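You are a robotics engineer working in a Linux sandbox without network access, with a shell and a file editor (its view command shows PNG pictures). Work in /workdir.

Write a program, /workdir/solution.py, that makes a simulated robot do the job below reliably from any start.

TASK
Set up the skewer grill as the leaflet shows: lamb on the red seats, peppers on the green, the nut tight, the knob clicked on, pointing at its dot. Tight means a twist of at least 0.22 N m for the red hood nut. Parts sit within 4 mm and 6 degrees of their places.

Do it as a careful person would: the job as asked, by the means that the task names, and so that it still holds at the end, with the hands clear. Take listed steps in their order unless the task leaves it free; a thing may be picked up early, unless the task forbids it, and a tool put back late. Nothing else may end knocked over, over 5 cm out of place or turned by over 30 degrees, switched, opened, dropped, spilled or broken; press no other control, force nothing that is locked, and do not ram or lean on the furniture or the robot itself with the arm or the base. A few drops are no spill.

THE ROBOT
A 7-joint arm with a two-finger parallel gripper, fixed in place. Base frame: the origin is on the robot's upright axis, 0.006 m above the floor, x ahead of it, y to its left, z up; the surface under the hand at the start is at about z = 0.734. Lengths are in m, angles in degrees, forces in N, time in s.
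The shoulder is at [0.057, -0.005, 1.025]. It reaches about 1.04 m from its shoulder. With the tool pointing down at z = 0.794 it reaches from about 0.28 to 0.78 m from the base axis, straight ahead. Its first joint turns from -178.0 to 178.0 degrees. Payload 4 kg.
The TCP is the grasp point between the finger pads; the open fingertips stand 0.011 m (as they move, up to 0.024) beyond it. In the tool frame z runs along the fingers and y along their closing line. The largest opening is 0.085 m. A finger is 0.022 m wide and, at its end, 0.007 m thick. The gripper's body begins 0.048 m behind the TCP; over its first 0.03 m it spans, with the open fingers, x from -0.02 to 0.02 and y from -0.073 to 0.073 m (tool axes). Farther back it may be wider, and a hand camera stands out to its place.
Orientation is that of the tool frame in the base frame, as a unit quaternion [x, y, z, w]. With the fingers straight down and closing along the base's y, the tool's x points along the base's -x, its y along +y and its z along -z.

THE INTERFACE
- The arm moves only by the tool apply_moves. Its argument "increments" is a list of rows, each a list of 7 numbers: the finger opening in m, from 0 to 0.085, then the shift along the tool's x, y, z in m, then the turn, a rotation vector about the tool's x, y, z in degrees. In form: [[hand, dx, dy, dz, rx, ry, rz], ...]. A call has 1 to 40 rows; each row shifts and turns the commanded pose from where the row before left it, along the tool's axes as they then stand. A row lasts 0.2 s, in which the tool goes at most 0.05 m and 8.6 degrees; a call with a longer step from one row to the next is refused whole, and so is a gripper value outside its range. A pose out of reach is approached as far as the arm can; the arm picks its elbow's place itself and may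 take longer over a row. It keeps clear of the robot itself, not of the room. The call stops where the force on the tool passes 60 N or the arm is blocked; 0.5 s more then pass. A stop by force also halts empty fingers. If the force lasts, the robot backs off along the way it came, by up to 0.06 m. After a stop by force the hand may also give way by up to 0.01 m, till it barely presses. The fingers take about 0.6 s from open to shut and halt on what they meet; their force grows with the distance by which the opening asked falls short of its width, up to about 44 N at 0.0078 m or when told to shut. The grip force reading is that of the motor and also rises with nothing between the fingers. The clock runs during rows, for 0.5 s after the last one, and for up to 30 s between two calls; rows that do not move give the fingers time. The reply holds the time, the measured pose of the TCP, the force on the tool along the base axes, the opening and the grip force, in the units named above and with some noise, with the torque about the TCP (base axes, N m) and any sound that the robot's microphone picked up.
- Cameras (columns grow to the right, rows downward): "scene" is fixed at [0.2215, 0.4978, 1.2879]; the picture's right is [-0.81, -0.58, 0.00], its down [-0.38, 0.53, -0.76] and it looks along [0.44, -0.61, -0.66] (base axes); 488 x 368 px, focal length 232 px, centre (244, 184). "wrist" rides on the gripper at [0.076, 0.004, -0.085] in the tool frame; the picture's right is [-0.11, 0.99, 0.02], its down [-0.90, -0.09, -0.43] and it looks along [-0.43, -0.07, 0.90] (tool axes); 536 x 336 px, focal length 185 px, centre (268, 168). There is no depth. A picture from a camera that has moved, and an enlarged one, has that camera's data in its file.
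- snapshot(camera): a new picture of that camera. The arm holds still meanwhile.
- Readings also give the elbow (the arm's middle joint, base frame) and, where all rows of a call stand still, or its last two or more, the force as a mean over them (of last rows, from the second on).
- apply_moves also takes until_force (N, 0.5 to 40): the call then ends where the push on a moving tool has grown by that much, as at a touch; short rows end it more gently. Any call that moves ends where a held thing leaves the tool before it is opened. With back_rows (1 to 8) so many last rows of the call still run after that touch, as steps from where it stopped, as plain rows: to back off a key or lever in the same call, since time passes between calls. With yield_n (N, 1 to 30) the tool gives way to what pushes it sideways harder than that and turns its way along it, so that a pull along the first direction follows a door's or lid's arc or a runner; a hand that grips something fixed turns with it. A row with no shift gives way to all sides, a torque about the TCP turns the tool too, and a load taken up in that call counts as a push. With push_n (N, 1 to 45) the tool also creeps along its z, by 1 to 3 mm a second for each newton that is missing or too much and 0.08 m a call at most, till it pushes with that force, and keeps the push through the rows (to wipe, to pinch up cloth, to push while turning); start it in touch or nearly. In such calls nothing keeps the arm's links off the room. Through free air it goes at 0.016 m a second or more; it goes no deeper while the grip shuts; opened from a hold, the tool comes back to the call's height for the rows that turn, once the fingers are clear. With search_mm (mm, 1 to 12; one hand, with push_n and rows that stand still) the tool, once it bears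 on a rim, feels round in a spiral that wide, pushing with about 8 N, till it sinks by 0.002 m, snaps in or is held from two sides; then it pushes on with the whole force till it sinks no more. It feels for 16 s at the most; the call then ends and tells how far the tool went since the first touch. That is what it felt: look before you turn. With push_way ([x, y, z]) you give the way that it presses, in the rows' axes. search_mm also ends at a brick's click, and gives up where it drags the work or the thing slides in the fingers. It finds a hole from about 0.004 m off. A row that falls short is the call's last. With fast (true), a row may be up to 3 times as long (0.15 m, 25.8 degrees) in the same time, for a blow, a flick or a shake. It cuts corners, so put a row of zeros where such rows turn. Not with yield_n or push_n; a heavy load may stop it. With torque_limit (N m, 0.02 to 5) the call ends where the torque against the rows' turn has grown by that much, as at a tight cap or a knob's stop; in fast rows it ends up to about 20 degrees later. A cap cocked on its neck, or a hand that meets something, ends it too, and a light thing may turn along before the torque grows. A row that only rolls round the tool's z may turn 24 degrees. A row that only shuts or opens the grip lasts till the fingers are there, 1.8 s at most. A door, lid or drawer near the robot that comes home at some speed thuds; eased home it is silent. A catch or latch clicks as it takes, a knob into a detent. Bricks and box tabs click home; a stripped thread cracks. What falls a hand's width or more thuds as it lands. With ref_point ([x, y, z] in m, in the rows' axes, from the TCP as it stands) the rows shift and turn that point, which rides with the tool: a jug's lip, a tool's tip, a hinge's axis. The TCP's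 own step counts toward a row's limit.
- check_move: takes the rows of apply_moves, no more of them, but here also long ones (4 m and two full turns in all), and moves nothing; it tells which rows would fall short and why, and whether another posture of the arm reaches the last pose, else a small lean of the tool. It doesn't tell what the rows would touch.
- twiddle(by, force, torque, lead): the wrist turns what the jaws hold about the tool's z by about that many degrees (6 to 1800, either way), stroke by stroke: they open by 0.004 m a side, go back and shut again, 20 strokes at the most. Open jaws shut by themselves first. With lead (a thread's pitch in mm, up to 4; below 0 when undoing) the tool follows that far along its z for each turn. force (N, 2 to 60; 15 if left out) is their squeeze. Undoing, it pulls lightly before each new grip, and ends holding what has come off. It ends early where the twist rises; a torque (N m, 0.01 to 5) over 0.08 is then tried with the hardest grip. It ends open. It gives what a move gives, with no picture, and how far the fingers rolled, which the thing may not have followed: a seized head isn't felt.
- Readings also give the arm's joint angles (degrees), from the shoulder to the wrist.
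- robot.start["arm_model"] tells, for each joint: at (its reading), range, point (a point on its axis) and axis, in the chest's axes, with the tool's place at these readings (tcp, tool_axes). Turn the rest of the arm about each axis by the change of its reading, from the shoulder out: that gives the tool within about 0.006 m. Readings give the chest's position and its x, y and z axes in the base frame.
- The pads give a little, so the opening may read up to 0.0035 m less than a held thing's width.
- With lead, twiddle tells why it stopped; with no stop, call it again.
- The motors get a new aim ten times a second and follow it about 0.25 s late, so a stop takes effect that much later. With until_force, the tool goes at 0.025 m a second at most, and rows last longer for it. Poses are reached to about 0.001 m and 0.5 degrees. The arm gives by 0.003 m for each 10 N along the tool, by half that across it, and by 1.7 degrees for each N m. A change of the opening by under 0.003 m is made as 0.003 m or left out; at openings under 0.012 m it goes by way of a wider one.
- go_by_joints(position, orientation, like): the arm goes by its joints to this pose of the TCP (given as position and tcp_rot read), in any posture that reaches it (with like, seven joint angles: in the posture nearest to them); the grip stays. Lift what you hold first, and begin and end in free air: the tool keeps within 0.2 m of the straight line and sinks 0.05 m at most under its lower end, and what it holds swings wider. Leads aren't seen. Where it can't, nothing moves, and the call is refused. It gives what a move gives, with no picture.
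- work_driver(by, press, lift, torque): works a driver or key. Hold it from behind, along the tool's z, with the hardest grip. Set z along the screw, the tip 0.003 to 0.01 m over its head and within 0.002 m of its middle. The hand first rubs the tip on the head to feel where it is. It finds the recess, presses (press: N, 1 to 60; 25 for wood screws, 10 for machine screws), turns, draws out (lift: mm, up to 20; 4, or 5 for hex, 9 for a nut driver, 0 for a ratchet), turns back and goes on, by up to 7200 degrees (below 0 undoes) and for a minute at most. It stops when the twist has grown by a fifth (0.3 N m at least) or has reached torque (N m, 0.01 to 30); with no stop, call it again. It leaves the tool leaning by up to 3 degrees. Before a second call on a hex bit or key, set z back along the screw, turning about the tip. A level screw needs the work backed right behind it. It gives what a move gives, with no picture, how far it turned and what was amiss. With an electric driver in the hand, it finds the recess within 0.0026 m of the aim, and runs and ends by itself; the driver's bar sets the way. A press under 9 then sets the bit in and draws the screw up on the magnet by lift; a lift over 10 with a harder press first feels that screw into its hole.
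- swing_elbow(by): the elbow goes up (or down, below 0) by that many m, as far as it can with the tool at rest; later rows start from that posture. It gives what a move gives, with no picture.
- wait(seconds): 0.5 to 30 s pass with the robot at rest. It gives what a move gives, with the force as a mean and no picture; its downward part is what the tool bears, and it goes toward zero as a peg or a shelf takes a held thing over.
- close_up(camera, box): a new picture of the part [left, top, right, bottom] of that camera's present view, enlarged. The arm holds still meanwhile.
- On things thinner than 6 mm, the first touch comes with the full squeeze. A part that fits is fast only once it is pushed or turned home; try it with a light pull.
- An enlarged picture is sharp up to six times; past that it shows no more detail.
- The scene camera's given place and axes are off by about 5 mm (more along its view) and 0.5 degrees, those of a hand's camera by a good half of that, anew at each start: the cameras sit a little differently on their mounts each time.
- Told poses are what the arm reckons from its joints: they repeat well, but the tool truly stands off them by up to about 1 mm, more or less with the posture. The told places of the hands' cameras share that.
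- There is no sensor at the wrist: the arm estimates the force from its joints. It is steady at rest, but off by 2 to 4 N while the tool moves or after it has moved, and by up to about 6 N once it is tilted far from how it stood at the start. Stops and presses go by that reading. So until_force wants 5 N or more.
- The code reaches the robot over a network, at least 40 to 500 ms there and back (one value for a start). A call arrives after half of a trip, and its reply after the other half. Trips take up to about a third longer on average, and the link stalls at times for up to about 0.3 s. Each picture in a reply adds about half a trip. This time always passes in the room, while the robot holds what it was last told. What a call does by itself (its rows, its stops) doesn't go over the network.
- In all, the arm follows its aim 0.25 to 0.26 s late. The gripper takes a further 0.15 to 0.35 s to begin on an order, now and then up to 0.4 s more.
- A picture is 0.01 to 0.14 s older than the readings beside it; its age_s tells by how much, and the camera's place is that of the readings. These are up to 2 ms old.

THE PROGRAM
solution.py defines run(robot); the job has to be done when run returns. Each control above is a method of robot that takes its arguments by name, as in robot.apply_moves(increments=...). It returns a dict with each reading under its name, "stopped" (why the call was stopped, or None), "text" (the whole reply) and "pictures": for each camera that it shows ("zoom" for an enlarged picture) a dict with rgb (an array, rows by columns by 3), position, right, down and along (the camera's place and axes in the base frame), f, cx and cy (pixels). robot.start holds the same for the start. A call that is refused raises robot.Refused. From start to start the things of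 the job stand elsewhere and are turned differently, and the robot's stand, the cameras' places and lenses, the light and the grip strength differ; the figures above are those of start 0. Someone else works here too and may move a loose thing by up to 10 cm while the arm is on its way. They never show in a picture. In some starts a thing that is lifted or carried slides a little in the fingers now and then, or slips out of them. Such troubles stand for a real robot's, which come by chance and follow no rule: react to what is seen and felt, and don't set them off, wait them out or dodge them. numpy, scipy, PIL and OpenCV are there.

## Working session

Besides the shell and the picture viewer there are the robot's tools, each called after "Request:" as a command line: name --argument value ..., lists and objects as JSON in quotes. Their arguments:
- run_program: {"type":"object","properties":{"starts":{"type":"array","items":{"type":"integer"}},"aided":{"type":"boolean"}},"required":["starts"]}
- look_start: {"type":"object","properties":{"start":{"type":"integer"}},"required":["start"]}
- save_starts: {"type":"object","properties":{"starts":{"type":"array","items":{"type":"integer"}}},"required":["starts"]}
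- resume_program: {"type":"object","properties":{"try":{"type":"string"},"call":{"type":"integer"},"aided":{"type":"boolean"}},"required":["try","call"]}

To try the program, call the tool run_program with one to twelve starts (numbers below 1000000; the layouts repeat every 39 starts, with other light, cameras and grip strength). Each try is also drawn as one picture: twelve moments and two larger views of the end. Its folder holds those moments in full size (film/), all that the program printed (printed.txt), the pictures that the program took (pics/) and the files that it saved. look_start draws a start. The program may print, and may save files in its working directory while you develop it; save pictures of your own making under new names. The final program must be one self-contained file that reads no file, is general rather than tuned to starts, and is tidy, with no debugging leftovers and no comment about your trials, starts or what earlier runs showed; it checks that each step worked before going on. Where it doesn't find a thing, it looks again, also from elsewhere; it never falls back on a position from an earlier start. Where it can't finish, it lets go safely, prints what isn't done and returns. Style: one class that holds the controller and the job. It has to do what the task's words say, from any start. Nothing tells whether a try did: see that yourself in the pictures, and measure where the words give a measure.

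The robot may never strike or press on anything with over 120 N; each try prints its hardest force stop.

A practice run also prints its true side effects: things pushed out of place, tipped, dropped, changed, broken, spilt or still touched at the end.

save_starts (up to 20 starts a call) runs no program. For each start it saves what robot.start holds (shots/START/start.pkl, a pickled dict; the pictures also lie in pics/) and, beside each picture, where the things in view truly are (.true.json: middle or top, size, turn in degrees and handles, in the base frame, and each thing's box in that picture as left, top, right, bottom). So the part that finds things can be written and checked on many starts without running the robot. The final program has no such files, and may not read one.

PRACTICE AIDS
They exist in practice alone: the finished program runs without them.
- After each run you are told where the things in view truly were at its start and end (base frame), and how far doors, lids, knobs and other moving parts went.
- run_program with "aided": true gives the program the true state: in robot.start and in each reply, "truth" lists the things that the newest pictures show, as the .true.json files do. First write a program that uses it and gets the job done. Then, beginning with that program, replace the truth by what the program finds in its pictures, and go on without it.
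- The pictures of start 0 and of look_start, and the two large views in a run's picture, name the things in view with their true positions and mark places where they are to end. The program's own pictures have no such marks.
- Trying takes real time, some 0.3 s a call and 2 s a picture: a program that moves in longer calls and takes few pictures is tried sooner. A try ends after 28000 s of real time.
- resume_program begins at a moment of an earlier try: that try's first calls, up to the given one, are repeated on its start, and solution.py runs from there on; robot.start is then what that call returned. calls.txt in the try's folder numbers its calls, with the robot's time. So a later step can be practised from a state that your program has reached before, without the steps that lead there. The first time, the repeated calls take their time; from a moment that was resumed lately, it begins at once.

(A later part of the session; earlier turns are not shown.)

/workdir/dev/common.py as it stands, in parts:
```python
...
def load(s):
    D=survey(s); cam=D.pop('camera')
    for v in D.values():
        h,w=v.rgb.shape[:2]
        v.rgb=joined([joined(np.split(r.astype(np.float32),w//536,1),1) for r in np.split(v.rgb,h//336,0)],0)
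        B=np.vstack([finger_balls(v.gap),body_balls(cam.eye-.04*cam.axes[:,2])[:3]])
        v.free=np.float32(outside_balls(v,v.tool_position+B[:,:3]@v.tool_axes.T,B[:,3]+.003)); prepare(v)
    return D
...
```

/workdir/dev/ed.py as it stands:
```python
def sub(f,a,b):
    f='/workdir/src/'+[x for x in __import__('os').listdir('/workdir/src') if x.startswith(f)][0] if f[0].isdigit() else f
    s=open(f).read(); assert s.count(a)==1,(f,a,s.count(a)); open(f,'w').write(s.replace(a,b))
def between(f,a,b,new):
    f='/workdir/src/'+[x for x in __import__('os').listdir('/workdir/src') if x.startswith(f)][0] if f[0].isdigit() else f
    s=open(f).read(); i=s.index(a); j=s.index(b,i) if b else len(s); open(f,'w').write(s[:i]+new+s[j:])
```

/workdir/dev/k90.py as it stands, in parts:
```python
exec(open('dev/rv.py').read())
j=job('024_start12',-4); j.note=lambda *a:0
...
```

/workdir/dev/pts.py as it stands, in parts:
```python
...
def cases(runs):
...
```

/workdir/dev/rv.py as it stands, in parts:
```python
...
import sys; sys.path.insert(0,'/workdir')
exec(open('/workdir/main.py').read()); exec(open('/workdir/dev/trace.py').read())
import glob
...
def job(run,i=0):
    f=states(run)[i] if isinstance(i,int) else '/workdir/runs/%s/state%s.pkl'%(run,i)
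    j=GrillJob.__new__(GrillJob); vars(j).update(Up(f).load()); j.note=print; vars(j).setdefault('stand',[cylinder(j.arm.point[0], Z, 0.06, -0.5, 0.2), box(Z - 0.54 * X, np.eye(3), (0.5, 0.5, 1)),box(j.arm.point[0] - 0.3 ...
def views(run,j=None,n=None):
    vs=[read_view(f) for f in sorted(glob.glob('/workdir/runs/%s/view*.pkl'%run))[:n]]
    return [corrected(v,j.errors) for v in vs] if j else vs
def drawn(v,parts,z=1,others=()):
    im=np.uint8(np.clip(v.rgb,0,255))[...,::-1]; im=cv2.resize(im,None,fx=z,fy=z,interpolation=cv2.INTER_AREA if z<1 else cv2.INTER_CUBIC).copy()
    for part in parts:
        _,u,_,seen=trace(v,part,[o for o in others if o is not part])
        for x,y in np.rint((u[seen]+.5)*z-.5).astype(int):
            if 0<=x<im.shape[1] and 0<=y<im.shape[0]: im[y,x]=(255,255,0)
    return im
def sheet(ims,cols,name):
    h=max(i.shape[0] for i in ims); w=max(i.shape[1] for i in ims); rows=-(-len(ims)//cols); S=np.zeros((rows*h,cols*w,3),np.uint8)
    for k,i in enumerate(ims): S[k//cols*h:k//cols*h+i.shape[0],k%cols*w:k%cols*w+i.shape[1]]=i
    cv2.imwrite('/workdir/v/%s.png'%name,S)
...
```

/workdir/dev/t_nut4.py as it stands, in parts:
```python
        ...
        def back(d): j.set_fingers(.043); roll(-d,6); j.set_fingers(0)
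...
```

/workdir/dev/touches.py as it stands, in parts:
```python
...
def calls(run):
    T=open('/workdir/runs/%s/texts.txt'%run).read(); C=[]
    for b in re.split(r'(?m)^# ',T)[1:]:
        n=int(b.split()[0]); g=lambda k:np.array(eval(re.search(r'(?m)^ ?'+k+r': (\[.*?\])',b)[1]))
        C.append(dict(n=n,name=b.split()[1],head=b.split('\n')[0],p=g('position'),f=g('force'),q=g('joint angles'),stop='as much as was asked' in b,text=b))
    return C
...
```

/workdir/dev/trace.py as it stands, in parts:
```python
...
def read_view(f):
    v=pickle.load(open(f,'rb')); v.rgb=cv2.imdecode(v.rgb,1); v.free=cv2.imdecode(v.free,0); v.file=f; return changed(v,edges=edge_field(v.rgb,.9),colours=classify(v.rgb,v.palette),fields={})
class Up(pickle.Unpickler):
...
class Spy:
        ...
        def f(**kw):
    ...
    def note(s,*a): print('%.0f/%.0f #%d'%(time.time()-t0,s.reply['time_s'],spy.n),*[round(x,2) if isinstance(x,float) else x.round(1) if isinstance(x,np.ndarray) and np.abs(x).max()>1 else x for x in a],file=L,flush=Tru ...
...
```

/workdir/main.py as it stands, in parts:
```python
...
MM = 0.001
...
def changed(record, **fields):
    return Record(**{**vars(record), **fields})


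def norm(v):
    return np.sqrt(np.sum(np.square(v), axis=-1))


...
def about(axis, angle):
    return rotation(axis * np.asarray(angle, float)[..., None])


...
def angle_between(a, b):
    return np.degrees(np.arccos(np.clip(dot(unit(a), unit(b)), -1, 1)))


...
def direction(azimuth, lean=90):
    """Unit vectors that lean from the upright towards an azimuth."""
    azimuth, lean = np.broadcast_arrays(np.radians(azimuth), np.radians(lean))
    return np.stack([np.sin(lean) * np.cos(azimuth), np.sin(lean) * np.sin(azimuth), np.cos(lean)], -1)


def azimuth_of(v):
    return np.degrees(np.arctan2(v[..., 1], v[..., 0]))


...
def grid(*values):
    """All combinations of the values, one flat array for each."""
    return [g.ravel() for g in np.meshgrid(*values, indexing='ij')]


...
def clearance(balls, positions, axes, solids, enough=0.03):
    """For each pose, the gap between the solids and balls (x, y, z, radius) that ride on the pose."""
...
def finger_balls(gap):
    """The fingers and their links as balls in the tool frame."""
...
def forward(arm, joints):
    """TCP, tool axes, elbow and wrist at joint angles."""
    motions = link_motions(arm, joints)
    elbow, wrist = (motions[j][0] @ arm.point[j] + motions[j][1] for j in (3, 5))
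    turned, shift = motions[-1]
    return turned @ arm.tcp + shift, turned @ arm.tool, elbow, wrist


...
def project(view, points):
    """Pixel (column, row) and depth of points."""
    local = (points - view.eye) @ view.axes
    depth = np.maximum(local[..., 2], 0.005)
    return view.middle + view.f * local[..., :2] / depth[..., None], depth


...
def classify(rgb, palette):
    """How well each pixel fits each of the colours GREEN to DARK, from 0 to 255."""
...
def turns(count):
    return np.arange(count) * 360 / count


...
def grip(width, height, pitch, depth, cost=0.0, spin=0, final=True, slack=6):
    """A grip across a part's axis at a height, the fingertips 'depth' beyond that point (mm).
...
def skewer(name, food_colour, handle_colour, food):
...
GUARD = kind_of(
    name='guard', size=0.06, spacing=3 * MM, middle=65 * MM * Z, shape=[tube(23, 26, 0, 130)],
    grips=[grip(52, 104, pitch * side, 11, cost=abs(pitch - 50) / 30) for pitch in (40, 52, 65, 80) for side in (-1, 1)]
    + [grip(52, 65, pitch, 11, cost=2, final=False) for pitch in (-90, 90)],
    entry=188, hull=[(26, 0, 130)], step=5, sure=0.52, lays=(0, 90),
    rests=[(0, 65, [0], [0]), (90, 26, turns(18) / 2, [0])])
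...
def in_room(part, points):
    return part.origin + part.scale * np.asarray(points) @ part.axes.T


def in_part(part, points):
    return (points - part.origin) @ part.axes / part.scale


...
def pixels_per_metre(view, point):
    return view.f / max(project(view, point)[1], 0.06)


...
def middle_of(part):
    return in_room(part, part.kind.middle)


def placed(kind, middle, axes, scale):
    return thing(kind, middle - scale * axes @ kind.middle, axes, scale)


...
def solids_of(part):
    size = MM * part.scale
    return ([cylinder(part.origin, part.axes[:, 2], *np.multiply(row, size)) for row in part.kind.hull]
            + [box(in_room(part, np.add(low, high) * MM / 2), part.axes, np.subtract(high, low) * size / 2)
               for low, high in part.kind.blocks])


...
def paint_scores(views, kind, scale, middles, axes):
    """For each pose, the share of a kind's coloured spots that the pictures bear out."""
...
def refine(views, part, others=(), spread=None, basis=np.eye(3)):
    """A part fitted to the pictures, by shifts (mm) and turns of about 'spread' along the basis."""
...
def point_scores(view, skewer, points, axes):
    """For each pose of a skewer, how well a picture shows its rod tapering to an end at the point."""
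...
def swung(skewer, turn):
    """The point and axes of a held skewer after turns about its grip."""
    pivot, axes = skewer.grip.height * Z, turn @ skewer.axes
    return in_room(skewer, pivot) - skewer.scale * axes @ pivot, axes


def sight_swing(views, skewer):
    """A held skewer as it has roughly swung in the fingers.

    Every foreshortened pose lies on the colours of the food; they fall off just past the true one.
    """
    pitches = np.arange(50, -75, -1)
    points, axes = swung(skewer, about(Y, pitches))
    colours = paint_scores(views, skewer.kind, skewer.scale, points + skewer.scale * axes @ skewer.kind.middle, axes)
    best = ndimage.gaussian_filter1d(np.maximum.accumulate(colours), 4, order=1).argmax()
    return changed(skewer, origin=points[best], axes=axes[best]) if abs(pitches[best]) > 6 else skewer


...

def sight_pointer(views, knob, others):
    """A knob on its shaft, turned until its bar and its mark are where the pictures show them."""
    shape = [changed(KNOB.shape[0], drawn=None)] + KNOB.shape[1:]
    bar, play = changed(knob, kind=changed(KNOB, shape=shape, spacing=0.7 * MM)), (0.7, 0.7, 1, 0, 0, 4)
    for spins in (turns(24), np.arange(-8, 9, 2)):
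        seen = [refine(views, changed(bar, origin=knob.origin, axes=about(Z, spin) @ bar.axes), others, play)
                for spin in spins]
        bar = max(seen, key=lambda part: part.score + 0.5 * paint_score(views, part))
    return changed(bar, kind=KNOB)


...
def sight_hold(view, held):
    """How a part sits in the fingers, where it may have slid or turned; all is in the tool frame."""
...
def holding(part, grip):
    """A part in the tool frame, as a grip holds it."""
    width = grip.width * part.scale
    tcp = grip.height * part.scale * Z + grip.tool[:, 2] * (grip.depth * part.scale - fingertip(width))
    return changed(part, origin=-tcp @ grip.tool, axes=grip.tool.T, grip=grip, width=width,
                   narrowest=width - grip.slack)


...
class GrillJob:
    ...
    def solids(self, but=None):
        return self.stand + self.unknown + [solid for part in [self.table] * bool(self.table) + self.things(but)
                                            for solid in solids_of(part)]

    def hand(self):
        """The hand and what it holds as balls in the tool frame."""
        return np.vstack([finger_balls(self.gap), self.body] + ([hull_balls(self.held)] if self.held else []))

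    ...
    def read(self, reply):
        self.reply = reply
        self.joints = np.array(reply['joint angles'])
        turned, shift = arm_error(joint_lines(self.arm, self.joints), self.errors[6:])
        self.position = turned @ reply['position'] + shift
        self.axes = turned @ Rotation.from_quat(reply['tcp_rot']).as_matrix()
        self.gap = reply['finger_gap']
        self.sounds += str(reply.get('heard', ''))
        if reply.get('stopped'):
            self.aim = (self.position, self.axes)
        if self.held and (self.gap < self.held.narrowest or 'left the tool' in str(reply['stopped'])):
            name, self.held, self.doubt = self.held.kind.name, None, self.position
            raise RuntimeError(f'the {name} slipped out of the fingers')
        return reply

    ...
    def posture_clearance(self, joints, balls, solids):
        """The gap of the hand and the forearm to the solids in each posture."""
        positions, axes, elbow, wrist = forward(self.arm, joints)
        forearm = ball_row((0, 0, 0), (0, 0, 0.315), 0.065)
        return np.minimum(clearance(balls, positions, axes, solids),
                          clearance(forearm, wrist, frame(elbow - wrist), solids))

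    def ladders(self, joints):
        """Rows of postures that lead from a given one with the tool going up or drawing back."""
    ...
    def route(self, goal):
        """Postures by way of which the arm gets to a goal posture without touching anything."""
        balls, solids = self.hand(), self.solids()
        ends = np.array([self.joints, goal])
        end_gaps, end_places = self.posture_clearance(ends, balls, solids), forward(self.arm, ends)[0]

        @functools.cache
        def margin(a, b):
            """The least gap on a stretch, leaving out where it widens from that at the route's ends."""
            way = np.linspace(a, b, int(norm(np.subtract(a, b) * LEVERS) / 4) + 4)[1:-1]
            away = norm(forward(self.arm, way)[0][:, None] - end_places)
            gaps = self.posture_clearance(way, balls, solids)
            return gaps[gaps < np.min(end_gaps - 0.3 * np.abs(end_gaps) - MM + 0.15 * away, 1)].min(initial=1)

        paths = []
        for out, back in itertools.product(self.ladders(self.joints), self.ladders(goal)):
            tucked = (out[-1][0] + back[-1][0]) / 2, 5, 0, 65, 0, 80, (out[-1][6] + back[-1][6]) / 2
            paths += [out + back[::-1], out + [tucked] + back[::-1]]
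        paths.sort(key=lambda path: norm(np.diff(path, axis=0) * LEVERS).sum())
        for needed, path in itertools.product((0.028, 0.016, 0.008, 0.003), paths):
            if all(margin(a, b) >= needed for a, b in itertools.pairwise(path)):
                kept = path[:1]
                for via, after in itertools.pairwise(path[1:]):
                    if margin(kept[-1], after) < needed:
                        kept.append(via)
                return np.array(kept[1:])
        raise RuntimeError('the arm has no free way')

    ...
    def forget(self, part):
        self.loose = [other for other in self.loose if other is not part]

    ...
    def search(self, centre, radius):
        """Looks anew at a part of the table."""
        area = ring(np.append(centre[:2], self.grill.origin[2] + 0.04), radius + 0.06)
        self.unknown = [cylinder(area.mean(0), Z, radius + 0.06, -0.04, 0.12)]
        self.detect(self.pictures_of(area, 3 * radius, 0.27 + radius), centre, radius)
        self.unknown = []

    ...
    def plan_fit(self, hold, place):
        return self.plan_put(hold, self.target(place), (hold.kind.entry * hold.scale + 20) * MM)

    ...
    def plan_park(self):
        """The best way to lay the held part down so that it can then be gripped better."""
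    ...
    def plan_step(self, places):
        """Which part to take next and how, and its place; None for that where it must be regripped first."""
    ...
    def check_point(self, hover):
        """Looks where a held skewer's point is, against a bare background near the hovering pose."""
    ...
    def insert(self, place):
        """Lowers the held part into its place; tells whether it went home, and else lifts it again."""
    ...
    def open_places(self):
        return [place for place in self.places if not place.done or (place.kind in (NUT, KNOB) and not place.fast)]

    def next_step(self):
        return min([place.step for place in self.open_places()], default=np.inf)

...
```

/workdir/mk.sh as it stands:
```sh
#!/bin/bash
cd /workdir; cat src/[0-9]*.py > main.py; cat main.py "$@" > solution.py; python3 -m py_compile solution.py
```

```bash
cd /workdir && ./lg -a 631 660 037_start90 | cut -c1-150;  ./lg -a 735 752 037_start90 | cut -c1-150; ls runs/037_start90/view06[3-6]* runs/037_start90/view074*; python - <<'EOF'
exec(open('dev/rv.py').read())
ims=[]
for r,n in [(43,662),(43,775),(43,780),(43,876),(43,883),(43,568)]+[(90,int(f[-8:-4])) for f in sorted(glob.glob('runs/037_start90/view06[45]*'))]:
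    v=read_view('runs/037_start%d/view%04d.pkl'%(r,n)); im=drawn(v,[],min(330/v.rgb.shape[0],400/v.rgb.shape[1])); cv2.putText(im,str(n),(4,16),0,.5,(0,255,255)); ims.append(im)
sheet(ims,4,'a')
EOF
```

```text
== 037_start90 2932/2358 refused 0
#631 sits lamb 0.73 [0.3 0.3 1.5] 2.12
#631 PLAN lamb [0.681 -0.059 0.758] -4.22 [0.055 -0.032 0.044] [-0.857 0. -0.515]
#637 pregrasp 0.6 0.74 [-1.6 0.3 -1.6]
#645 hold 0.57 [-1.3 -0.8 1.2] [0. -0. -0.]
#650 hold 0.63 [-0.531 0.679 0.948] [0. -0. -0.]
#654 point 0.27 [-121. 1.9 95.8]
#654 MISHAP the lamb cannot be fitted as it is held
REFUSED 655 go_by_joints it found no way there; nothing moved [15. 72. -30. 50. -15. 92. -15.]
call 659 apply_moves {'stopped': 'touch'} F [1.0, -0.4, 2.5]
== 037_start90 2932/2358 refused 0
#735 PLAN lamb [0.546 0.422 0.774] -5.78 [0.055 -0.032 0.044] [-0.743 0. -0.669]
#741 pregrasp 0.75 0.67 [0.023 -0.054 0.012]
#749 hold 0.74 [-0.367 0.019 -0.407] [-0. -0. 0.]
#749 MISHAP the arm has no free way
call 752 apply_moves {'stopped': 'touch'} F [-0.7, 1.0, 2.9]
runs/037_start90/view0631.pkl
runs/037_start90/view0637.pkl
runs/037_start90/view0645.pkl
runs/037_start90/view0650.pkl
runs/037_start90/view0654.pkl
runs/037_start90/view0668.pkl
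runs/037_start90/view0741.pkl
runs/037_start90/view0749.pkl
```

View /workdir/v/a.png

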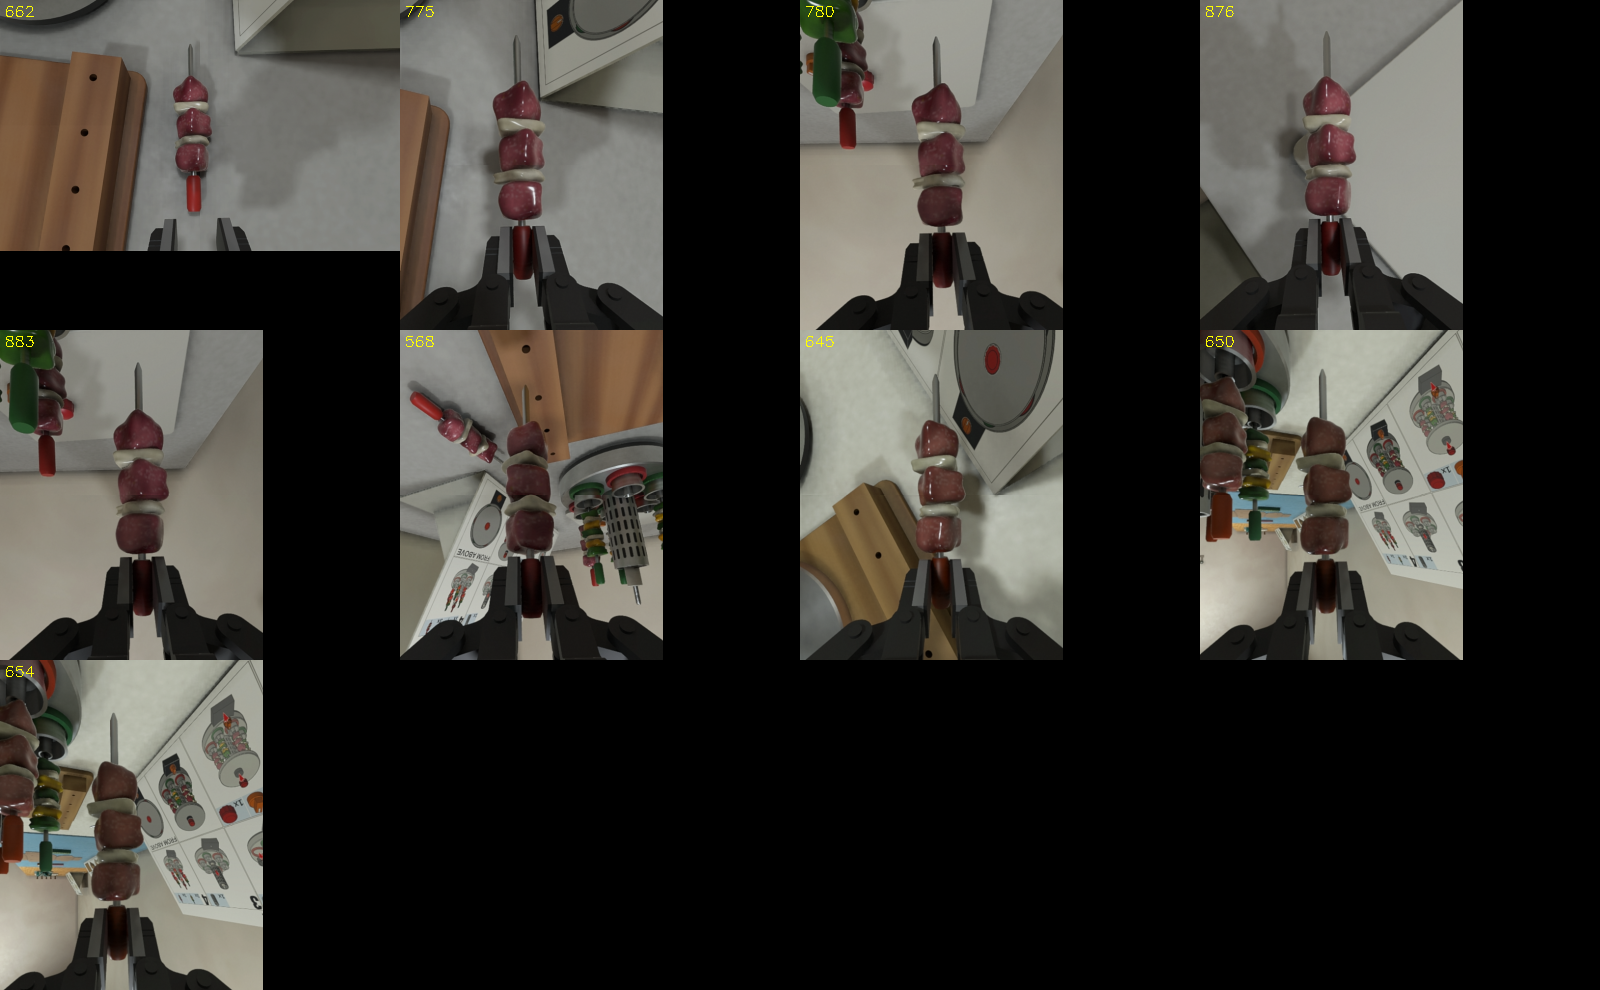

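```bash
cd /workdir && cat dev/pts.py; sed -n '/def check_hold/,/def let_go/p' src/70_job.py; sed -n '/view = self.check_hold()/,+4p' src/70_job.py
```

```text
exec(open('dev/rv.py').read())
import re,os
def cases(runs):
    for run in runs:
        j=None; plan=None
        for line in open('runs/%s/log.txt'%run):
            m=re.search(r'#(\d+) PLAN (lamb|pepper) skewer .*\[([^\]]*)\]\s*$',line)
            if m: plan=m; holds=[]; continue
            if not plan: continue
            m=re.search(r'#(\d+) hold ',line)
            if m: holds.append(int(m[1]))
            m=re.search(r'#(\d+) point (\S+) \[([^\]]*)\]',line)
            if m:
                try: j=j or job(run,'%04d'%int(plan[1]))
                except Exception as e: break
                kind=LAMB if plan[2]=='lamb' else PEPPER; z=np.array(plan[3].split(),float)
                gs=[g for g in kind.grips if g.final and norm(g.tool.T[:,2]-z)<.02]
                ns=sorted({holds[-1],int(m[1])}); shift=np.array(m[3].split(),float)
                if gs and all(os.path.exists('runs/%s/view%04d.pkl'%(run,n)) for n in ns):
                    vs=[changed(read_view('runs/%s/view%04d.pkl'%(run,n)),eye=j.camera.eye,axes=j.camera.axes) for n in ns]
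                    vs=[changed(v,colours=classify(v.rgb,j.palette)) for v in vs]
                    hs=[sight_hold(vs[0],holding(thing(kind,0*Z,np.eye(3),j.grill.scale),g)) for g in gs]
                    yield run,ns,vs,max(hs,key=lambda h:h.score),-np.degrees(np.arctan2(shift[0],127*j.grill.scale-shift[2])),float(m[2])
                plan=None
RUNS=[os.path.basename(r) for r in sorted(glob.glob('runs/02[1-9]_*')+glob.glob('runs/03[03]_*')) if os.path.exists(r+'/log.txt')]
    def check_hold(self):
        """Looks how the held part sits in the fingers."""
        self.firm_up(self.held)
        view = self.hand_view()
        before = self.held  # self.note(
        self.held = sight_hold(view, self.held)
        self.note('hold', self.held.score, (self.held.origin - before.origin) / MM, rotation_vector(self.held.axes @ before.axes.T))
        return view

    def check_point(self, hover):
        """Looks where a held skewer's point is, against a bare background near the hovering pose."""
        offsets = spread_over(np.zeros(3), 0.24, 0.04, (0, 0.05, 0.1))
        positions, axes = hover.stops[0] + offsets, np.tile(hover.axes, (len(offsets), 1, 1))
        point = self.held.origin
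        sight = ball_row(self.camera.eye, point + 0.35 * unit(point - self.camera.eye), 0.01)
        clutter = [solid for part in self.things() for solid in solids_of(part)]
        costs = 10 * norm(offsets) + 5 * ramp(clearance(sight, positions, axes, clutter), 0.02, 0)
        costs[clearance(self.hand(), positions, axes, self.solids()) < 0.02] = np.inf
        self.travel(required(self.best_posture(positions[None], axes, costs), 'there is no room to look at the skewer'))
        views, before = [self.check_hold()], self.held
        self.held = sight_point(views, before)
        if self.held.score < 0.55:
            self.move(self.aim[0] + 0.015 * Z)
            views.append(self.hand_view())
            self.held = sight_point(views, before)
        self.held = sight_point(views, sight_hold(views[-1], self.held))
        self.note('point', self.held.score, (self.held.origin - before.origin) @ before.axes / MM)
        if self.held.score < 0.25:
            raise RuntimeError("the skewer's point is out of sight")

    def let_go(self):
        view = self.check_hold()
        if part.kind in SKEWERS and hold.grip.final:  # its point may have stayed down
            self.held = min(self.held, sight_swing([view], self.held), key=lambda held: self.axes[2] @ held.origin)

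    def hand_view(self):
```

```bash
cd /workdir && cat > dev/mkpts.py <<'EOF'
exec(open('dev/pts.py').read())
RUNS=[os.path.basename(r) for r in sorted(glob.glob('runs/02[1-9]_*')+glob.glob('runs/03[0347]_*')) if os.path.exists(r+'/log.txt')]
R=[]; P=np.arange(50,-75,-1)
for run,ns,vs,h,was,score in cases(RUNS[int(sys.argv[1])::2]):
    points,axes=swung(h,about(Y,P))
    col=paint_scores(vs,h.kind,h.scale,points+h.scale*axes@h.kind.middle,axes)
    pitch,roll=grid(np.arange(50,-75,-.25),np.arange(-3,3,.1))
    points,axes=swung(h,about(Y,pitch)@about(np.cross(Y,h.axes[:,2]),roll))
    sc=np.array([point_scores(v,h,points,axes) for v in vs]).reshape(len(vs),500,-1)
    R.append(dict(run=run,ns=ns,was=was,score=score,col=col,sc=np.float16(sc),pitch=round(np.degrees(np.arctan2(-h.axes[0,2],-h.axes[2,2]))),kind=h.kind.name))
pickle.dump(R,open('dev/pts%s.pkl'%sys.argv[1],'wb'))
EOF
python dev/mkpts.py 0 & python dev/mkpts.py 1; wait; cat > dev/p2.py <<'EOF'
import pickle,numpy as np
from scipy import ndimage
R=pickle.load(open('dev/pts0.pkl','rb'))+pickle.load(open('dev/pts1.pkl','rb')); P=np.arange(50,-75,-1); F=np.arange(50,-75,-.25)
print(len(R))
for r in R:
    c=r['col']; e=P[ndimage.gaussian_filter1d(np.maximum.accumulate(c),4,order=1).argmax()]; s=r['sc'].astype(float).mean(0).max(1); r['e']=e; r['t']=F[s.argmax()]; r['s']=s.max()
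    if abs(e)>9 or abs(r['t'])>7 or r['s']<.4: print(r['run'][1:].replace('_start','.'),r['ns'][0],r['kind'][0],r['pitch'],'edge',e,'point %.0f %.2f'%(r['t'],r['s']),'near0 %.2f'%s[abs(F)<5].max(),'|',' '.join('%d'%(100*x) for x in c[20::10]))
EOF
python dev/p2.py
```

```text
324
22.50 967 l 59 edge 29 point 3 0.75 near0 0.75 | 48 53 50 60 63 53 65 57 56 57 63
24.31 478 p 59 edge -10 point -6 0.79 near0 0.59 | 39 38 37 35 47 49 38 41 37 36 43
27.116 555 p 48 edge -3 point -44 0.25 near0 0.14 | 40 40 41 44 55 46 45 41 39 46 43
27.45 378 l 48 edge 2 point 1 0.31 near0 0.31 | 55 55 57 71 72 69 68 65 69 74 67
27.45 503 p 59 edge 2 point -2 0.29 near0 0.29 | 45 47 47 63 63 51 43 47 40 43 46
29.58 633 l 59 edge 44 point -6 0.37 near0 0.20 | 57 55 53 53 63 63 67 68 68 66 69
34.71 419 l 59 edge -25 point -24 0.71 near0 0.01 | 44 45 45 46 44 46 63 65 56 56 65
34.71 563 p 48 edge -11 point -10 0.77 near0 0.10 | 45 42 41 39 52 58 42 46 47 51 54
33.71 491 l 59 edge -25 point -25 0.47 near0 0.02 | 47 50 47 47 46 50 66 69 62 63 68
33.71 811 p 59 edge -27 point -26 0.76 near0 0.05 | 39 41 40 39 37 36 59 43 45 47 51
33.75 500 p 59 edge -35 point -34 0.55 near0 0.03 | 40 40 37 37 36 34 35 57 48 45 57
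34.87 557 p 59 edge -51 point -51 0.31 near0 0.00 | 25 27 22 23 23 20 24 22 30 36 40
37.90 609 l 59 edge 37 point 4 0.85 near0 0.85 | 63 64 59 72 73 64 71 67 65 66 73
37.90 650 l 59 edge 40 point 5 0.80 near0 0.80 | 57 59 58 68 70 60 67 66 62 63 71
```

```bash
cd /workdir && cat > /tmp/e.py <<'EOF'
exec(open('dev/ed.py').read())
between('45',"def sight_swing(","def sight_pointer(",'''def food_end_scores(views, skewer, points, axes):
    """For each pose of a skewer, how well the pictures show its last piece of food, and no more food beyond it."""
    kind = changed(skewer.kind, paint=skewer.kind.paint[skewer.kind.paint[:, 2] < 43 * MM])
    here, beyond = (paint_scores(views, kind, skewer.scale, points + skewer.scale * axes @ (kind.middle - shift), axes)
                    for shift in (0, 18 * MM * Z))
    return here - beyond


def sight_point(views, skewer):
    """A held skewer, which may have swung in the fingers, with its point where the pictures show it."""
    pitches, rolls = np.arange(-70, 50, 0.2), np.arange(-3, 3, 0.1)
    hints = np.repeat(food_end_scores(views, skewer, *swung(skewer, about(Y, pitches))), len(rolls))
    pitch, roll = grid(pitches, rolls)
    points, axes = swung(skewer, about(Y, pitch) @ about(np.cross(Y, skewer.axes[:, 2]), roll))
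    scores = np.mean([point_scores(view, skewer, points, axes) for view in views], 0)
    best = np.argmax(scores + 0.5 * hints - 0.03 * np.log1p(pitch ** 2 / 4 + roll ** 2))
    return changed(skewer, origin=points[best], axes=axes[best], score=scores[best])


''')
sub('70',"sight_swing([view], self.held)","sight_point([view], self.held)")
EOF
python /tmp/e.py; ./mk.sh; cat > dev/mkpts.py <<'EOF'
exec(open('dev/pts.py').read().replace("yield run,ns,vs,","yield run,ns+holds[:1],vs+[changed(w:=read_view('runs/%s/view%04d.pkl'%(run,holds[0])),eye=j.camera.eye,axes=j.camera.axes,colours=classify(w.rgb,j.palette))],"))
RUNS=[os.path.basename(r) for r in sorted(glob.glob('runs/02[1-9]_*')+glob.glob('runs/03[0347]_*')) if os.path.exists(r+'/log.txt')]
R=[]; F=np.arange(50,-75,-.25)
for run,ns,vs,h,was,score in cases(RUNS[int(sys.argv[1])::2]):
    col=[food_end_scores(v,h,*swung(h,about(Y,F))) for v in (vs[:-1],vs[-1:])]
    pitch,roll=grid(F,np.arange(-3,3,.1))
    points,axes=swung(h,about(Y,pitch)@about(np.cross(Y,h.axes[:,2]),roll))
    sc=np.array([point_scores(v,h,points,axes) for v in vs]).reshape(len(vs),500,-1)
    R.append(dict(run=run,ns=ns,was=was,score=score,col=col,sc=np.float16([sc[:-1].mean(0),sc[-1]]),pitch=round(np.degrees(np.arctan2(-h.axes[0,2],-h.axes[2,2]))),kind=h.kind.name))
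pickle.dump(R,open('dev/pts%s.pkl'%sys.argv[1],'wb'))
EOF
python dev/mkpts.py 0 & python dev/mkpts.py 1; wait; cat > dev/p2.py <<'EOF'
import pickle,numpy as np
R=pickle.load(open('dev/pts0.pkl','rb'))+pickle.load(open('dev/pts1.pkl','rb')); F=np.arange(50,-75,-.25); RO=np.arange(-3,3,.1)
pr=.03*np.log1p(F[:,None]**2/4+RO**2); print(len(R)); M=[]; prof=[]
for r in R:
    o=[]
    for i in 0,1:
        s=r['sc'][i].astype(float); m=(s+.5*r['col'][i][:,None]-pr).max(1); b=m.argmax(); o.append((F[b],s[b].max(),r['col'][i][b],m[b]-m[abs(F-F[b])>2].max(),m[b]-m[abs(F-F[b])>10].max()))
        if i==0 and 80<b<420: prof.append(r['col'][0][b-80:b+81:8])
    M.append(o)
    if abs(o[0][0])>7 or o[0][3]<.1 or abs(o[0][0]-o[1][0])>7: print(r['run'][1:].replace('_start','.'),r['ns'],r['kind'][0],r['pitch'],'was %.0f'%r['was'],*['| %.1f s%.2f c%.2f margin %.2f %.2f'%x for x in o])
print(np.percentile(np.array(M),[0,2,10,50],axis=0).round(2).reshape(4,-1)); print(np.mean(prof,0).round(2))
EOF
python dev/p2.py
```

```text
324
21.17 [378, 372] p 48 was 1 | 0.0 s0.54 c0.21 margin 0.10 0.35 | 0.2 s0.37 c0.14 margin 0.08 0.21
27.116 [555, 559, 549] p 48 was 6 | -24.0 s0.09 c0.30 margin 0.00 0.01 | 0.0 s0.73 c0.44 margin 0.49 0.69
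27.45 [295, 289] l 48 was 1 | 0.5 s0.72 c0.34 margin 0.40 0.60 | 15.2 s0.05 c0.78 margin 0.08 0.17
27.45 [378, 382, 372] l 48 was 1 | 1.0 s0.31 c0.62 margin 0.08 0.33 | -2.0 s0.30 c0.64 margin 0.07 0.38
29.58 [633, 637, 627] l 59 was -42 | -6.2 s0.37 c0.23 margin 0.10 0.10 | -1.0 s0.67 c0.23 margin 0.28 0.42
34.71 [419, 413] l 59 was 2 | -23.8 s0.71 c0.24 margin 0.43 0.47 | -23.2 s0.60 c0.45 margin 0.33 0.48
34.71 [563, 555] p 48 was 3 | -10.2 s0.77 c0.34 margin 0.42 0.65 | -10.2 s0.79 c0.31 margin 0.44 0.50
24.22 [338, 332] p 48 was 1 | 1.2 s0.76 c0.32 margin 0.51 0.70 | -8.2 s0.29 c-0.00 margin 0.00 0.02
28.46 [338, 332] p 48 was 1 | 1.8 s0.71 c0.27 margin 0.40 0.64 | 16.5 s0.33 c0.00 margin 0.02 0.02
28.52 [349, 340] l 48 was 1 | 0.5 s0.62 c0.27 margin 0.28 0.52 | -8.8 s0.26 c0.52 margin 0.00 0.21
29.57 [484, 478] p 48 was 1 | 1.5 s0.74 c0.27 margin 0.35 0.67 | -5.8 s0.38 c0.20 margin 0.08 0.14
33.71 [491, 495, 485] l 59 was -87 | -25.2 s0.47 c0.29 margin 0.18 0.18 | -23.2 s0.45 c0.45 margin 0.09 0.32
33.71 [811, 815, 805] p 59 was -26 | -25.5 s0.76 c0.23 margin 0.48 0.48 | -18.2 s0.74 c0.22 margin 0.46 0.46
33.75 [500, 504, 494] p 59 was -34 | -33.8 s0.54 c0.16 margin 0.18 0.25 | -33.8 s0.55 c0.11 margin 0.09 0.11
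34.87 [557, 561, 551] p 59 was -13 | -51.2 s0.31 c0.21 margin 0.07 0.22 | -50.8 s0.24 c0.39 margin 0.03 0.04
[[-5.125e+01  9.000e-02 -1.000e-02  0.000e+00  1.000e-02 -5.075e+01
   5.000e-02 -3.000e-02  0.000e+00  2.000e-02]
 [-8.520e+00  4.600e-01  1.200e-01  1.400e-01  2.700e-01 -8.520e+00
   2.700e-01  5.000e-02  1.000e-02  1.200e-01]
 [-2.000e+00  6.100e-01  1.800e-01  2.400e-01  4.500e-01 -1.750e+00
   3.900e-01  1.700e-01  5.000e-02  2.300e-01]
 [ 7.500e-01  7.400e-01  3.200e-01  3.900e-01  6.100e-01  7.500e-01
   6.300e-01  3.200e-01  2.600e-01  4.700e-01]]
[ 0.    0.    0.    0.    0.    0.01  0.02  0.04  0.09  0.19  0.32  0.44
  0.55  0.59  0.46  0.25 -0.03 -0.29 -0.41 -0.4  -0.3 ]
```

```bash
cd /workdir && python - <<'EOF'
exec(open('dev/ed.py').read())
sub('45',"""(kind.middle - shift), axes)
                    for shift in (0, 18 * MM * Z))""","""(kind.middle + shift), axes)
                    for shift in (7 * MM * Z, -12 * MM * Z))""")
EOF
./mk.sh; python dev/mkpts.py 0 & python dev/mkpts.py 1; wait; sed -i 's/^import pickle,numpy as np/import pickle,numpy as np; np.set_printoptions(suppress=True,linewidth=200)/' dev/p2.py; python dev/p2.py
```

```text
324
27.116 [555, 559, 549] p 48 was 6 | -24.0 s0.09 c0.39 margin 0.04 0.04 | 0.0 s0.73 c0.45 margin 0.52 0.67
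27.45 [503, 507, 497] p 59 was -1 | 5.5 s0.21 c0.50 margin 0.03 0.15 | 2.8 s0.61 c0.40 margin 0.27 0.46
34.71 [419, 413] l 59 was 2 | -23.8 s0.71 c0.46 margin 0.50 0.56 | -22.8 s0.63 c0.56 margin 0.39 0.50
34.71 [563, 555] p 48 was 3 | -10.2 s0.77 c0.48 margin 0.59 0.66 | -10.2 s0.79 c0.45 margin 0.52 0.52
24.22 [338, 332] p 48 was 1 | 1.2 s0.76 c0.35 margin 0.52 0.60 | -26.5 s0.06 c0.60 margin 0.02 0.02
28.46 [338, 332] p 48 was 1 | 1.8 s0.71 c0.37 margin 0.45 0.65 | 16.5 s0.33 c0.00 margin 0.02 0.02
33.71 [491, 495, 485] l 59 was -87 | -25.2 s0.47 c0.22 margin 0.13 0.17 | -23.2 s0.45 c0.66 margin 0.23 0.40
33.71 [811, 815, 805] p 59 was -26 | -25.5 s0.76 c0.34 margin 0.54 0.54 | -18.2 s0.74 c0.40 margin 0.57 0.58
33.75 [500, 504, 494] p 59 was -34 | -33.8 s0.54 c0.32 margin 0.29 0.29 | -33.8 s0.55 c0.29 margin 0.12 0.12
34.87 [557, 561, 551] p 59 was -13 | -57.2 s0.17 c0.43 margin 0.05 0.18 | -48.5 s0.24 c0.39 margin 0.02 0.02
[[-57.25   0.09   0.12   0.03   0.04 -48.5    0.06   0.     0.01   0.02]
 [ -8.64   0.46   0.32   0.23   0.32  -7.72   0.3    0.23   0.03   0.13]
 [ -1.75   0.61   0.37   0.35   0.54  -0.75   0.41   0.34   0.16   0.34]
 [  0.75   0.74   0.56   0.48   0.72   0.75   0.63   0.53   0.37   0.56]]
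[ 0.03  0.04  0.06  0.08  0.12  0.18  0.25  0.32  0.41  0.5   0.56  0.52  0.44  0.28  0.01 -0.27 -0.44 -0.48 -0.39 -0.23 -0.01]
```

```bash
cd /workdir && sed -n '/def sight_again/,/def firm_up/p' src/70_job.py; python - <<'EOF'
exec(open('dev/rv.py').read())
import re,os
for d in sorted(glob.glob('runs/02[4-9]_*')+glob.glob('runs/03[0347]_*')):
    if not os.path.exists(d+'/log.txt'): continue
    L=open(d+'/log.txt').read()
    for m in re.finditer(r'#(\d+) pregrasp (\S+) (\S+) .*\n(.*)',L):
        n=int(m[1]); f=d+'/fit%04d_1.pkl'%n
        try: sc=float(m[3])
        except: continue
        if 'MISHAP the' in m[4] and 'where it was' in m[4] and sc>.2 and os.path.exists(f):
            vs,p0,o,a,k,p=Up(f).load(); v=vs[-1]; pts=[np.zeros(3),p.kind.middle*2]
            print(d[5:],n,p.kind.name,sc,round(p.score,2),(norm(project(v,in_room(p,pts))[0]-project(v,in_room(p0,pts))[0])/pixels_per_metre(v,middle_of(p))/MM).round(1),(norm(in_room(p,pts)-in_room(p0,pts))/MM).round(1))
EOF
```

```text
    def sight_again(self, plan):
        """A plan's loose part as it is seen from close by, provided that nothing has moved there."""
        part = plan.part
        others, view = self.things(part), self.shoot(corners(middle_of(part), 0.1), 0.45)
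        seen = refine(part.views + [view], part, others, leeway(part.kind, 1.5))
        score = edge_score([view], seen, others)
        self.note('pregrasp', seen.score, score, (middle_of(seen) - middle_of(part)) / MM)
        if score < max(0.3, refine([view], seen, others).score - 0.25):
            self.failures.append((plan.stops[1], plan.axes))
            raise RuntimeError(f'the {part.kind.name} is not where it was')
        ensure(all(self.still_there(view, other) for other in self.loose if other is not part),
               f'things near the {part.kind.name} are not where they were')
        return seen

    def firm_up(self, hold):
027_start116 448 pepper skewer 0.32 0.58 [3.  3.5] [6.3 4.5]
027_start5 539 pepper skewer 0.3 0.83 [4.4 5.9] [5.  7.6]
027_start60 566 lamb skewer 0.53 0.79 [4.3 0.7] [6.4 0.7]
028_start43 281 cup 0.45 0.75 [0.9 1.3] [2.  2.1]
028_start43 823 knob 0.43 0.77 [1.1 1. ] [2.5 2.4]
029_start57 765 lamb skewer 0.37 0.75 [6.1 2.8] [ 3.8 10.2]
029_start58 562 lamb skewer 0.38 0.88 [9.7 1.8] [6.  4.9]
030_start47 585 hood 0.34 0.68 [1.7 2.5] [2.1 2.4]
033_start71 554 pepper skewer 0.41 0.74 [7.7 1. ] [10.1  1. ]
033_start73 529 pepper skewer 0.5 0.76 [7.2 0.8] [8.7 0.8]
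034_start71 586 lamb skewer 0.27 0.74 [1.2 9.7] [13.6  9.7]
034_start86 694 hood 0.42 0.67 [1.2 1.7] [1.2 1.6]
037_start43 662 lamb skewer 0.55 0.81 [5.  0.9] [6.7 1.7]
037_start43 714 lamb skewer 0.43 0.72 [0.2 1.1] [2.8 7.8]
037_start58 208 cup 0.5 0.77 [0.7 1.2] [0.8 1.2]
```

```bash
cd /workdir && cat > dev/r90.py <<'EOF'
exec(open('dev/rv.py').read()); sys.path.insert(0,'/workdir/dev'); from touches import calls
import re
run='037_start90'; j=job(run,'0735'); C={c['n']:c for c in calls(run)}; c=C[747]; g=lambda k:eval(re.search(k+r': (.*)',c['text'])[1])
places=[p for p in j.open_places() if p.step==j.next_step()]; plan=j.plan_step(places); j.forget(plan.part)
j.read({'joint angles':c['q'],'position':c['p'],'tcp_rot':g('tcp_rot'),'finger_gap':g('finger_gap')}); j.held=plan.hold
print(j.joints,j.position)
v=changed(w:=read_view('runs/%s/view0749.pkl'%run),eye=j.camera.eye,axes=j.camera.axes)
h=sight_point([v],sight_hold(v,j.held)); print(h.score,h.origin,j.held.origin)
def travel(p):
    print('goal',p.joints,p.stops[0],j.posture_clearance(np.array([j.joints,p.joints]),j.hand(),j.solids()))
    for s in j.solids():
        d=j.posture_clearance(np.array([j.joints,p.joints]),j.hand(),[s])
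        if d.min()<.03: print(s.centre,s.half,d)
    print(j.route(p.joints)); raise SystemExit
j.travel=travel; j.check_point(j.plan_fit(j.held,plan.place))
EOF
python dev/r90.py 2>&1 | tail -12
```

```text
0.8238198396541425 [0.1 0.  0.1] [0.1 0.  0.1]
goal [41.6 37.6  0.  77.2 44.1 87.5 58.2] [0.5 0.1 1. ] [0. 0.]
Traceback (most recent call last):
  File "/workdir/dev/r90.py", line 15, in <module>
    j.travel=travel; j.check_point(j.plan_fit(j.held,plan.place))
                     ~~~~~~~~~~~~~^^^^^^^^^^^^^^^^^^^^^^^^^^^^^^^
  File "<string>", line 1883, in check_point
  File "/workdir/dev/r90.py", line 14, in travel
    print(j.route(p.joints)); raise SystemExit
          ~~~~~~~^^^^^^^^^^
  File "<string>", line 1375, in route
RuntimeError: the arm has no free way
```

```bash
cd /workdir && python - <<'EOF'
s=open('dev/r90.py').read()
s=s.replace("import re\n","import re; np.set_printoptions(precision=3)\n").replace("    print(j.route(p.joints)); raise SystemExit","""    for q in (j.joints,p.joints):
        for l in j.ladders(q): print(np.round(l[-1]),forward(j.arm,np.array(l[-1]))[0],j.posture_clearance(np.array(l[-1:]),j.hand(),j.solids()))
    a,b=j.ladders(j.joints)[5][-1],j.ladders(p.joints)[5][-1]; way=np.linspace(a,b,12)
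    for s in j.solids():
        d=j.posture_clearance(way,j.hand(),[s])
        if d.min()<.03: print(s.centre,s.half,d)
    raise SystemExit""")
open('dev/r90.py','w').write(s)
EOF
python dev/r90.py 2>&1 | tail -32
```

```text
[ 51.8  44.  -26.4 113.8 -86.2 -55.1  38.2] [0.411 0.406 0.838]
0.8238198396541425 [0.092 0.    0.098] [0.091 0.    0.1  ]
goal [41.62  37.626  0.    77.227 44.124 87.486 58.208] [0.547 0.146 1.019] [0.03 0.03]
[ 52.  44. -26. 114. -86. -55.  38.] [0.411 0.407 0.838] [0.03]
[ 52.  36. -26. 113. -94. -54.  47.] [0.411 0.406 0.897] [0.03]
[  51.   28.  -26.  109. -105.  -54.   61.] [0.411 0.406 0.967] [0.03]
[  51.   20.  -26.  102. -117.  -58.   77.] [0.411 0.407 1.047] [0.03]
[  50.   15.  -26.   90. -127.  -66.   93.] [0.411 0.407 1.137] [0.03]
[  51.   14.  -26.   73. -132.  -78.  108.] [0.411 0.406 1.237] [0.03]
[ 58.  35. -26. 117. -96. -56.  41.] [0.363 0.401 0.888] [0.03]
[  66.   25.  -26.  116. -110.  -61.   49.] [0.301 0.394 0.953] [0.03]
[  76.   16.  -26.  110. -125.  -72.   59.] [0.225 0.385 1.033] [-0.014]
[42. 38.  0. 77. 44. 87. 58.] [0.547 0.146 1.018] [0.03]
[42. 34.  0. 71. 44. 94. 64.] [0.547 0.146 1.078] [0.03]
[ 42.  33.   0.  62.  46. 102.  72.] [0.547 0.146 1.148] [0.03]
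[ 42.  33.   0.  47.  49. 111.  84.] [0.546 0.146 1.228] [0.03]
[ 43.  34.   0.  29.  57. 112.  98.] [0.576 0.159 1.325] [0.03]
[ 47.  34.   0.  24.  69. 112. 113.] [0.568 0.154 1.389] [0.03]
[47. 38.  0. 68. 43. 97. 61.] [0.528 0.195 1.065] [0.03]
[ 53.  41.   0.  51.  43. 111.  66.] [0.504 0.257 1.125] [0.03]
[ 61.  45.   0.  28.  50. 112.  75.] [0.512 0.368 1.198] [0.03]
[0.216 0.722 1.146] [1.05  0.048 1.1  ] [ 0.03   0.03   0.03   0.027 -0.046 -0.058 -0.058 -0.053  0.03   0.03   0.03   0.03 ]
```

```bash
cd /workdir && cat > /tmp/e.py <<'EOF'
exec(open('dev/ed.py').read())
sub('50',"""            paths += [out + back[::-1], out + [tucked] + back[::-1]]
""","""            facing_ahead = [(0, *out[-1][1:]), (0, *back[-1][1:])]
            paths += [out + middle + back[::-1] for middle in ([], [tucked], facing_ahead)]
""")
sub('70',"refine([view], seen, others).score - 0.25):","refine([view], seen, others).score - 0.25 - 0.03 * self.setbacks):")
sub('70',"""        self.held = sight_point(views, sight_hold(views[-1], self.held))
        self.note(""","""        self.held = sight_point(views, sight_hold(views[-1], self.held))
        self.note(""")
sub('70',"""        if self.held.score < 0.25:
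""","""        if self.held.score < 0.25:
            self.held = before
""")
sub('35',"""    + [grip(52, 65, pitch, 11, cost=2, final=False) for pitch in (-90, 90)],""",
"""    + [grip(52, 65, pitch, 11, cost=2, final=False) for pitch in (-90, 90)]
    + [grip(52, 120, pitch, 8, cost=4, final=False) for pitch in (-115, -90, -65, 65, 90, 115)],""")
EOF
python /tmp/e.py; ./mk.sh; sed -i 's/^    for q in (j.joints,p.joints):/    print(j.route(p.joints)); raise SystemExit\n&/' dev/r90.py; python dev/r90.py | tail -4; cat > dev/g65.py <<'EOF'
exec(open('dev/rv.py').read())
j=job('037_start65',-1); j.unknown=[]; k=j.grill.scale; j.note=lambda *a:0
place=[p for p in j.places if p.kind is GUARD][0]; base=[p for p in j.loose if p.kind is not GUARD]
def desc(g): return 'h %.0f pitch %.0f final %s'%(g.height/MM,angle_between(-g.tool[:,2],Z)*np.sign(-g.tool[2,0]+1e-9),g.final)
for az in (14,-30,60,100,-80):
    part=placed(GUARD,j.grill.origin+k*(.124*direction(az)+.026*Z),about(Z,az+90)@about(Y,90),k); j.regrips=0; print('==',az,middle_of(part))
    for n in range(3):
        j.loose=base+[part]; j.held=None; plan=j.plan_step([place])
        if np.isinf(plan.cost): print('none'); break
        print('pick %.1f'%plan.cost,desc(plan.hold.grip),bool(plan.place))
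        if plan.place: break
        j.regrips+=1; j.loose=base; j.held=plan.hold; j.joints=plan.joints; j.position=plan.stops[2]
        p=j.plan_park(); part=p.part; print(' park %.1f'%p.cost,angle_between(part.axes[:,2],Z),middle_of(part))
EOF
python dev/g65.py
```

```text
[ 51.8  44.  -26.4 113.8 -86.2 -55.1  38.2] [0.411 0.406 0.838]
0.8238198396541425 [0.092 0.    0.098] [0.091 0.    0.1  ]
goal [41.62  37.626  0.    77.227 44.124 87.486 58.208] [0.547 0.146 1.019] [0.03 0.03]
[[  0.     32.517   0.     61.882  45.531 101.767  72.491]]
== 14 [0.718 0.223 0.76 ]
none
== -30 [0.706 0.136 0.76 ]
pick 12.7 h 120 pitch 90 final False False
 park 15.6 89.99999999999999 [0.435 0.357 0.77 ]
pick -10.4 h 104 pitch -80 final True True
== 60 [0.662 0.297 0.76 ]
pick 9.2 h 120 pitch -65 final False False
 park 2.0 0.0 [0.435 0.357 0.807]
pick -11.7 h 104 pitch 40 final True True
== 100 [0.583 0.311 0.76 ]
pick 7.0 h 120 pitch -90 final False False
 park 2.8 0.0 [0.435 0.357 0.807]
pick -11.4 h 104 pitch 40 final True True
== -80 [0.624 0.078 0.76 ]
pick 8.3 h 120 pitch -90 final False False
 park 3.3 0.0 [0.435 0.357 0.807]
pick -11.3 h 104 pitch 40 final True True
```

```bash
cd /workdir && cat > /tmp/g.py <<'EOF'
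exec(open('dev/g65.py').read().split('for az in')[0])
part=placed(GUARD,j.grill.origin+k*(.124*direction(14)+.026*Z),about(Z,104)@about(Y,90),k); j.loose=base+[part]
print(in_part(j.fixed[0],middle_of(part)))
for flip in 0,180:
  pose=placed(GUARD,middle_of(part),part.axes@about(X,flip),k)
  for g in GUARD.grips[-6:]:
    hold=holding(pose,g); axes=pose.axes@about(Z,azimuth_of(pose.axes[2]))@about(Z,turns(24))@hold.axes.T; pos=pose.origin-axes@hold.origin; ok=axes[:,2,2]<-.7; pos,axes=pos[ok],axes[ok]
    print(flip,desc(g),'|'.join('%s %s'%(t.kind.name[:4],(clearance(b,pos,axes,solids_of(t))/MM).round().astype(int)) for t in (j.grill,j.fixed[0]) for b in (finger_balls(hold.width+.012),j.body)))
EOF
python /tmp/g.py
```

```text
[-0.082  0.081 -0.02 ]
0 h 120 pitch -115 final False gril [ -8  -3   1 -16 -12]|gril [ 30  30  30 -21  10]|leaf [30 30 10 30 30]|leaf [30 30 15 30 30]
0 h 120 pitch -90 final False gril [ -6  -1   2  10 -25 -12  -8]|gril [ 30  30  30  30 -27  -7  26]|leaf [ 30  30  14 -11  30  30  30]|leaf [ 30  30  18 -42  30  30  30]
0 h 120 pitch -65 final False gril [ -5  -1   4 -12  -5]|gril [30 30 30 22 30]|leaf [30 30 17 30 30]|leaf [30 30 22 30 30]
0 h 120 pitch 65 final False gril [-12  -5  -5  -1   4]|gril [-4 30 30 30 30]|leaf [30 30 30 30 17]|leaf [30 30 30 30 22]
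0 h 120 pitch 90 final False gril [-25 -12  -8  -6  -1   2  10]|gril [-22 -22   5  30  30  30  30]|leaf [ 30  30  30  30  30  14 -11]|leaf [ 30  30  30  30  30  18 -42]
0 h 120 pitch 115 final False gril [-16 -12  -8  -3   1]|gril [-21  11  30  30  30]|leaf [30 30 30 30 10]|leaf [30 30 30 30 15]
180 h 120 pitch -115 final False gril [ -8 -12 -16   1  -3]|gril [ 30  10 -21  30  30]|leaf [30 30 30  9 30]|leaf [30 30 30 14 30]
180 h 120 pitch -90 final False gril [ -6  -8 -12 -25  10   2  -1]|gril [ 30  26  -7 -27  30  30  30]|leaf [ 30  30  30  30 -16   6  30]|leaf [ 30  30  30  30 -50  10  30]
180 h 120 pitch -65 final False gril [ -5  -5 -12   4  -1]|gril [30 30 22 30 30]|leaf [30 30 30  2 26]|leaf [30 30 30  7 30]
180 h 120 pitch 65 final False gril [  4  -1  -5  -5 -12]|gril [30 30 30 26 -9]|leaf [ 2 26 30 30 30]|leaf [ 7 30 30 30 30]
180 h 120 pitch 90 final False gril [ 10   2  -1  -6  -8 -12 -25]|gril [ 30  30  30  30   5 -22 -22]|leaf [-16   6  30  30  30  30  30]|leaf [-50  10  30  30  30  30  30]
180 h 120 pitch 115 final False gril [  1  -3  -8 -12 -16]|gril [ 30  30  30  11 -21]|leaf [ 9 30 30 30 30]|leaf [14 30 30 30 30]
```

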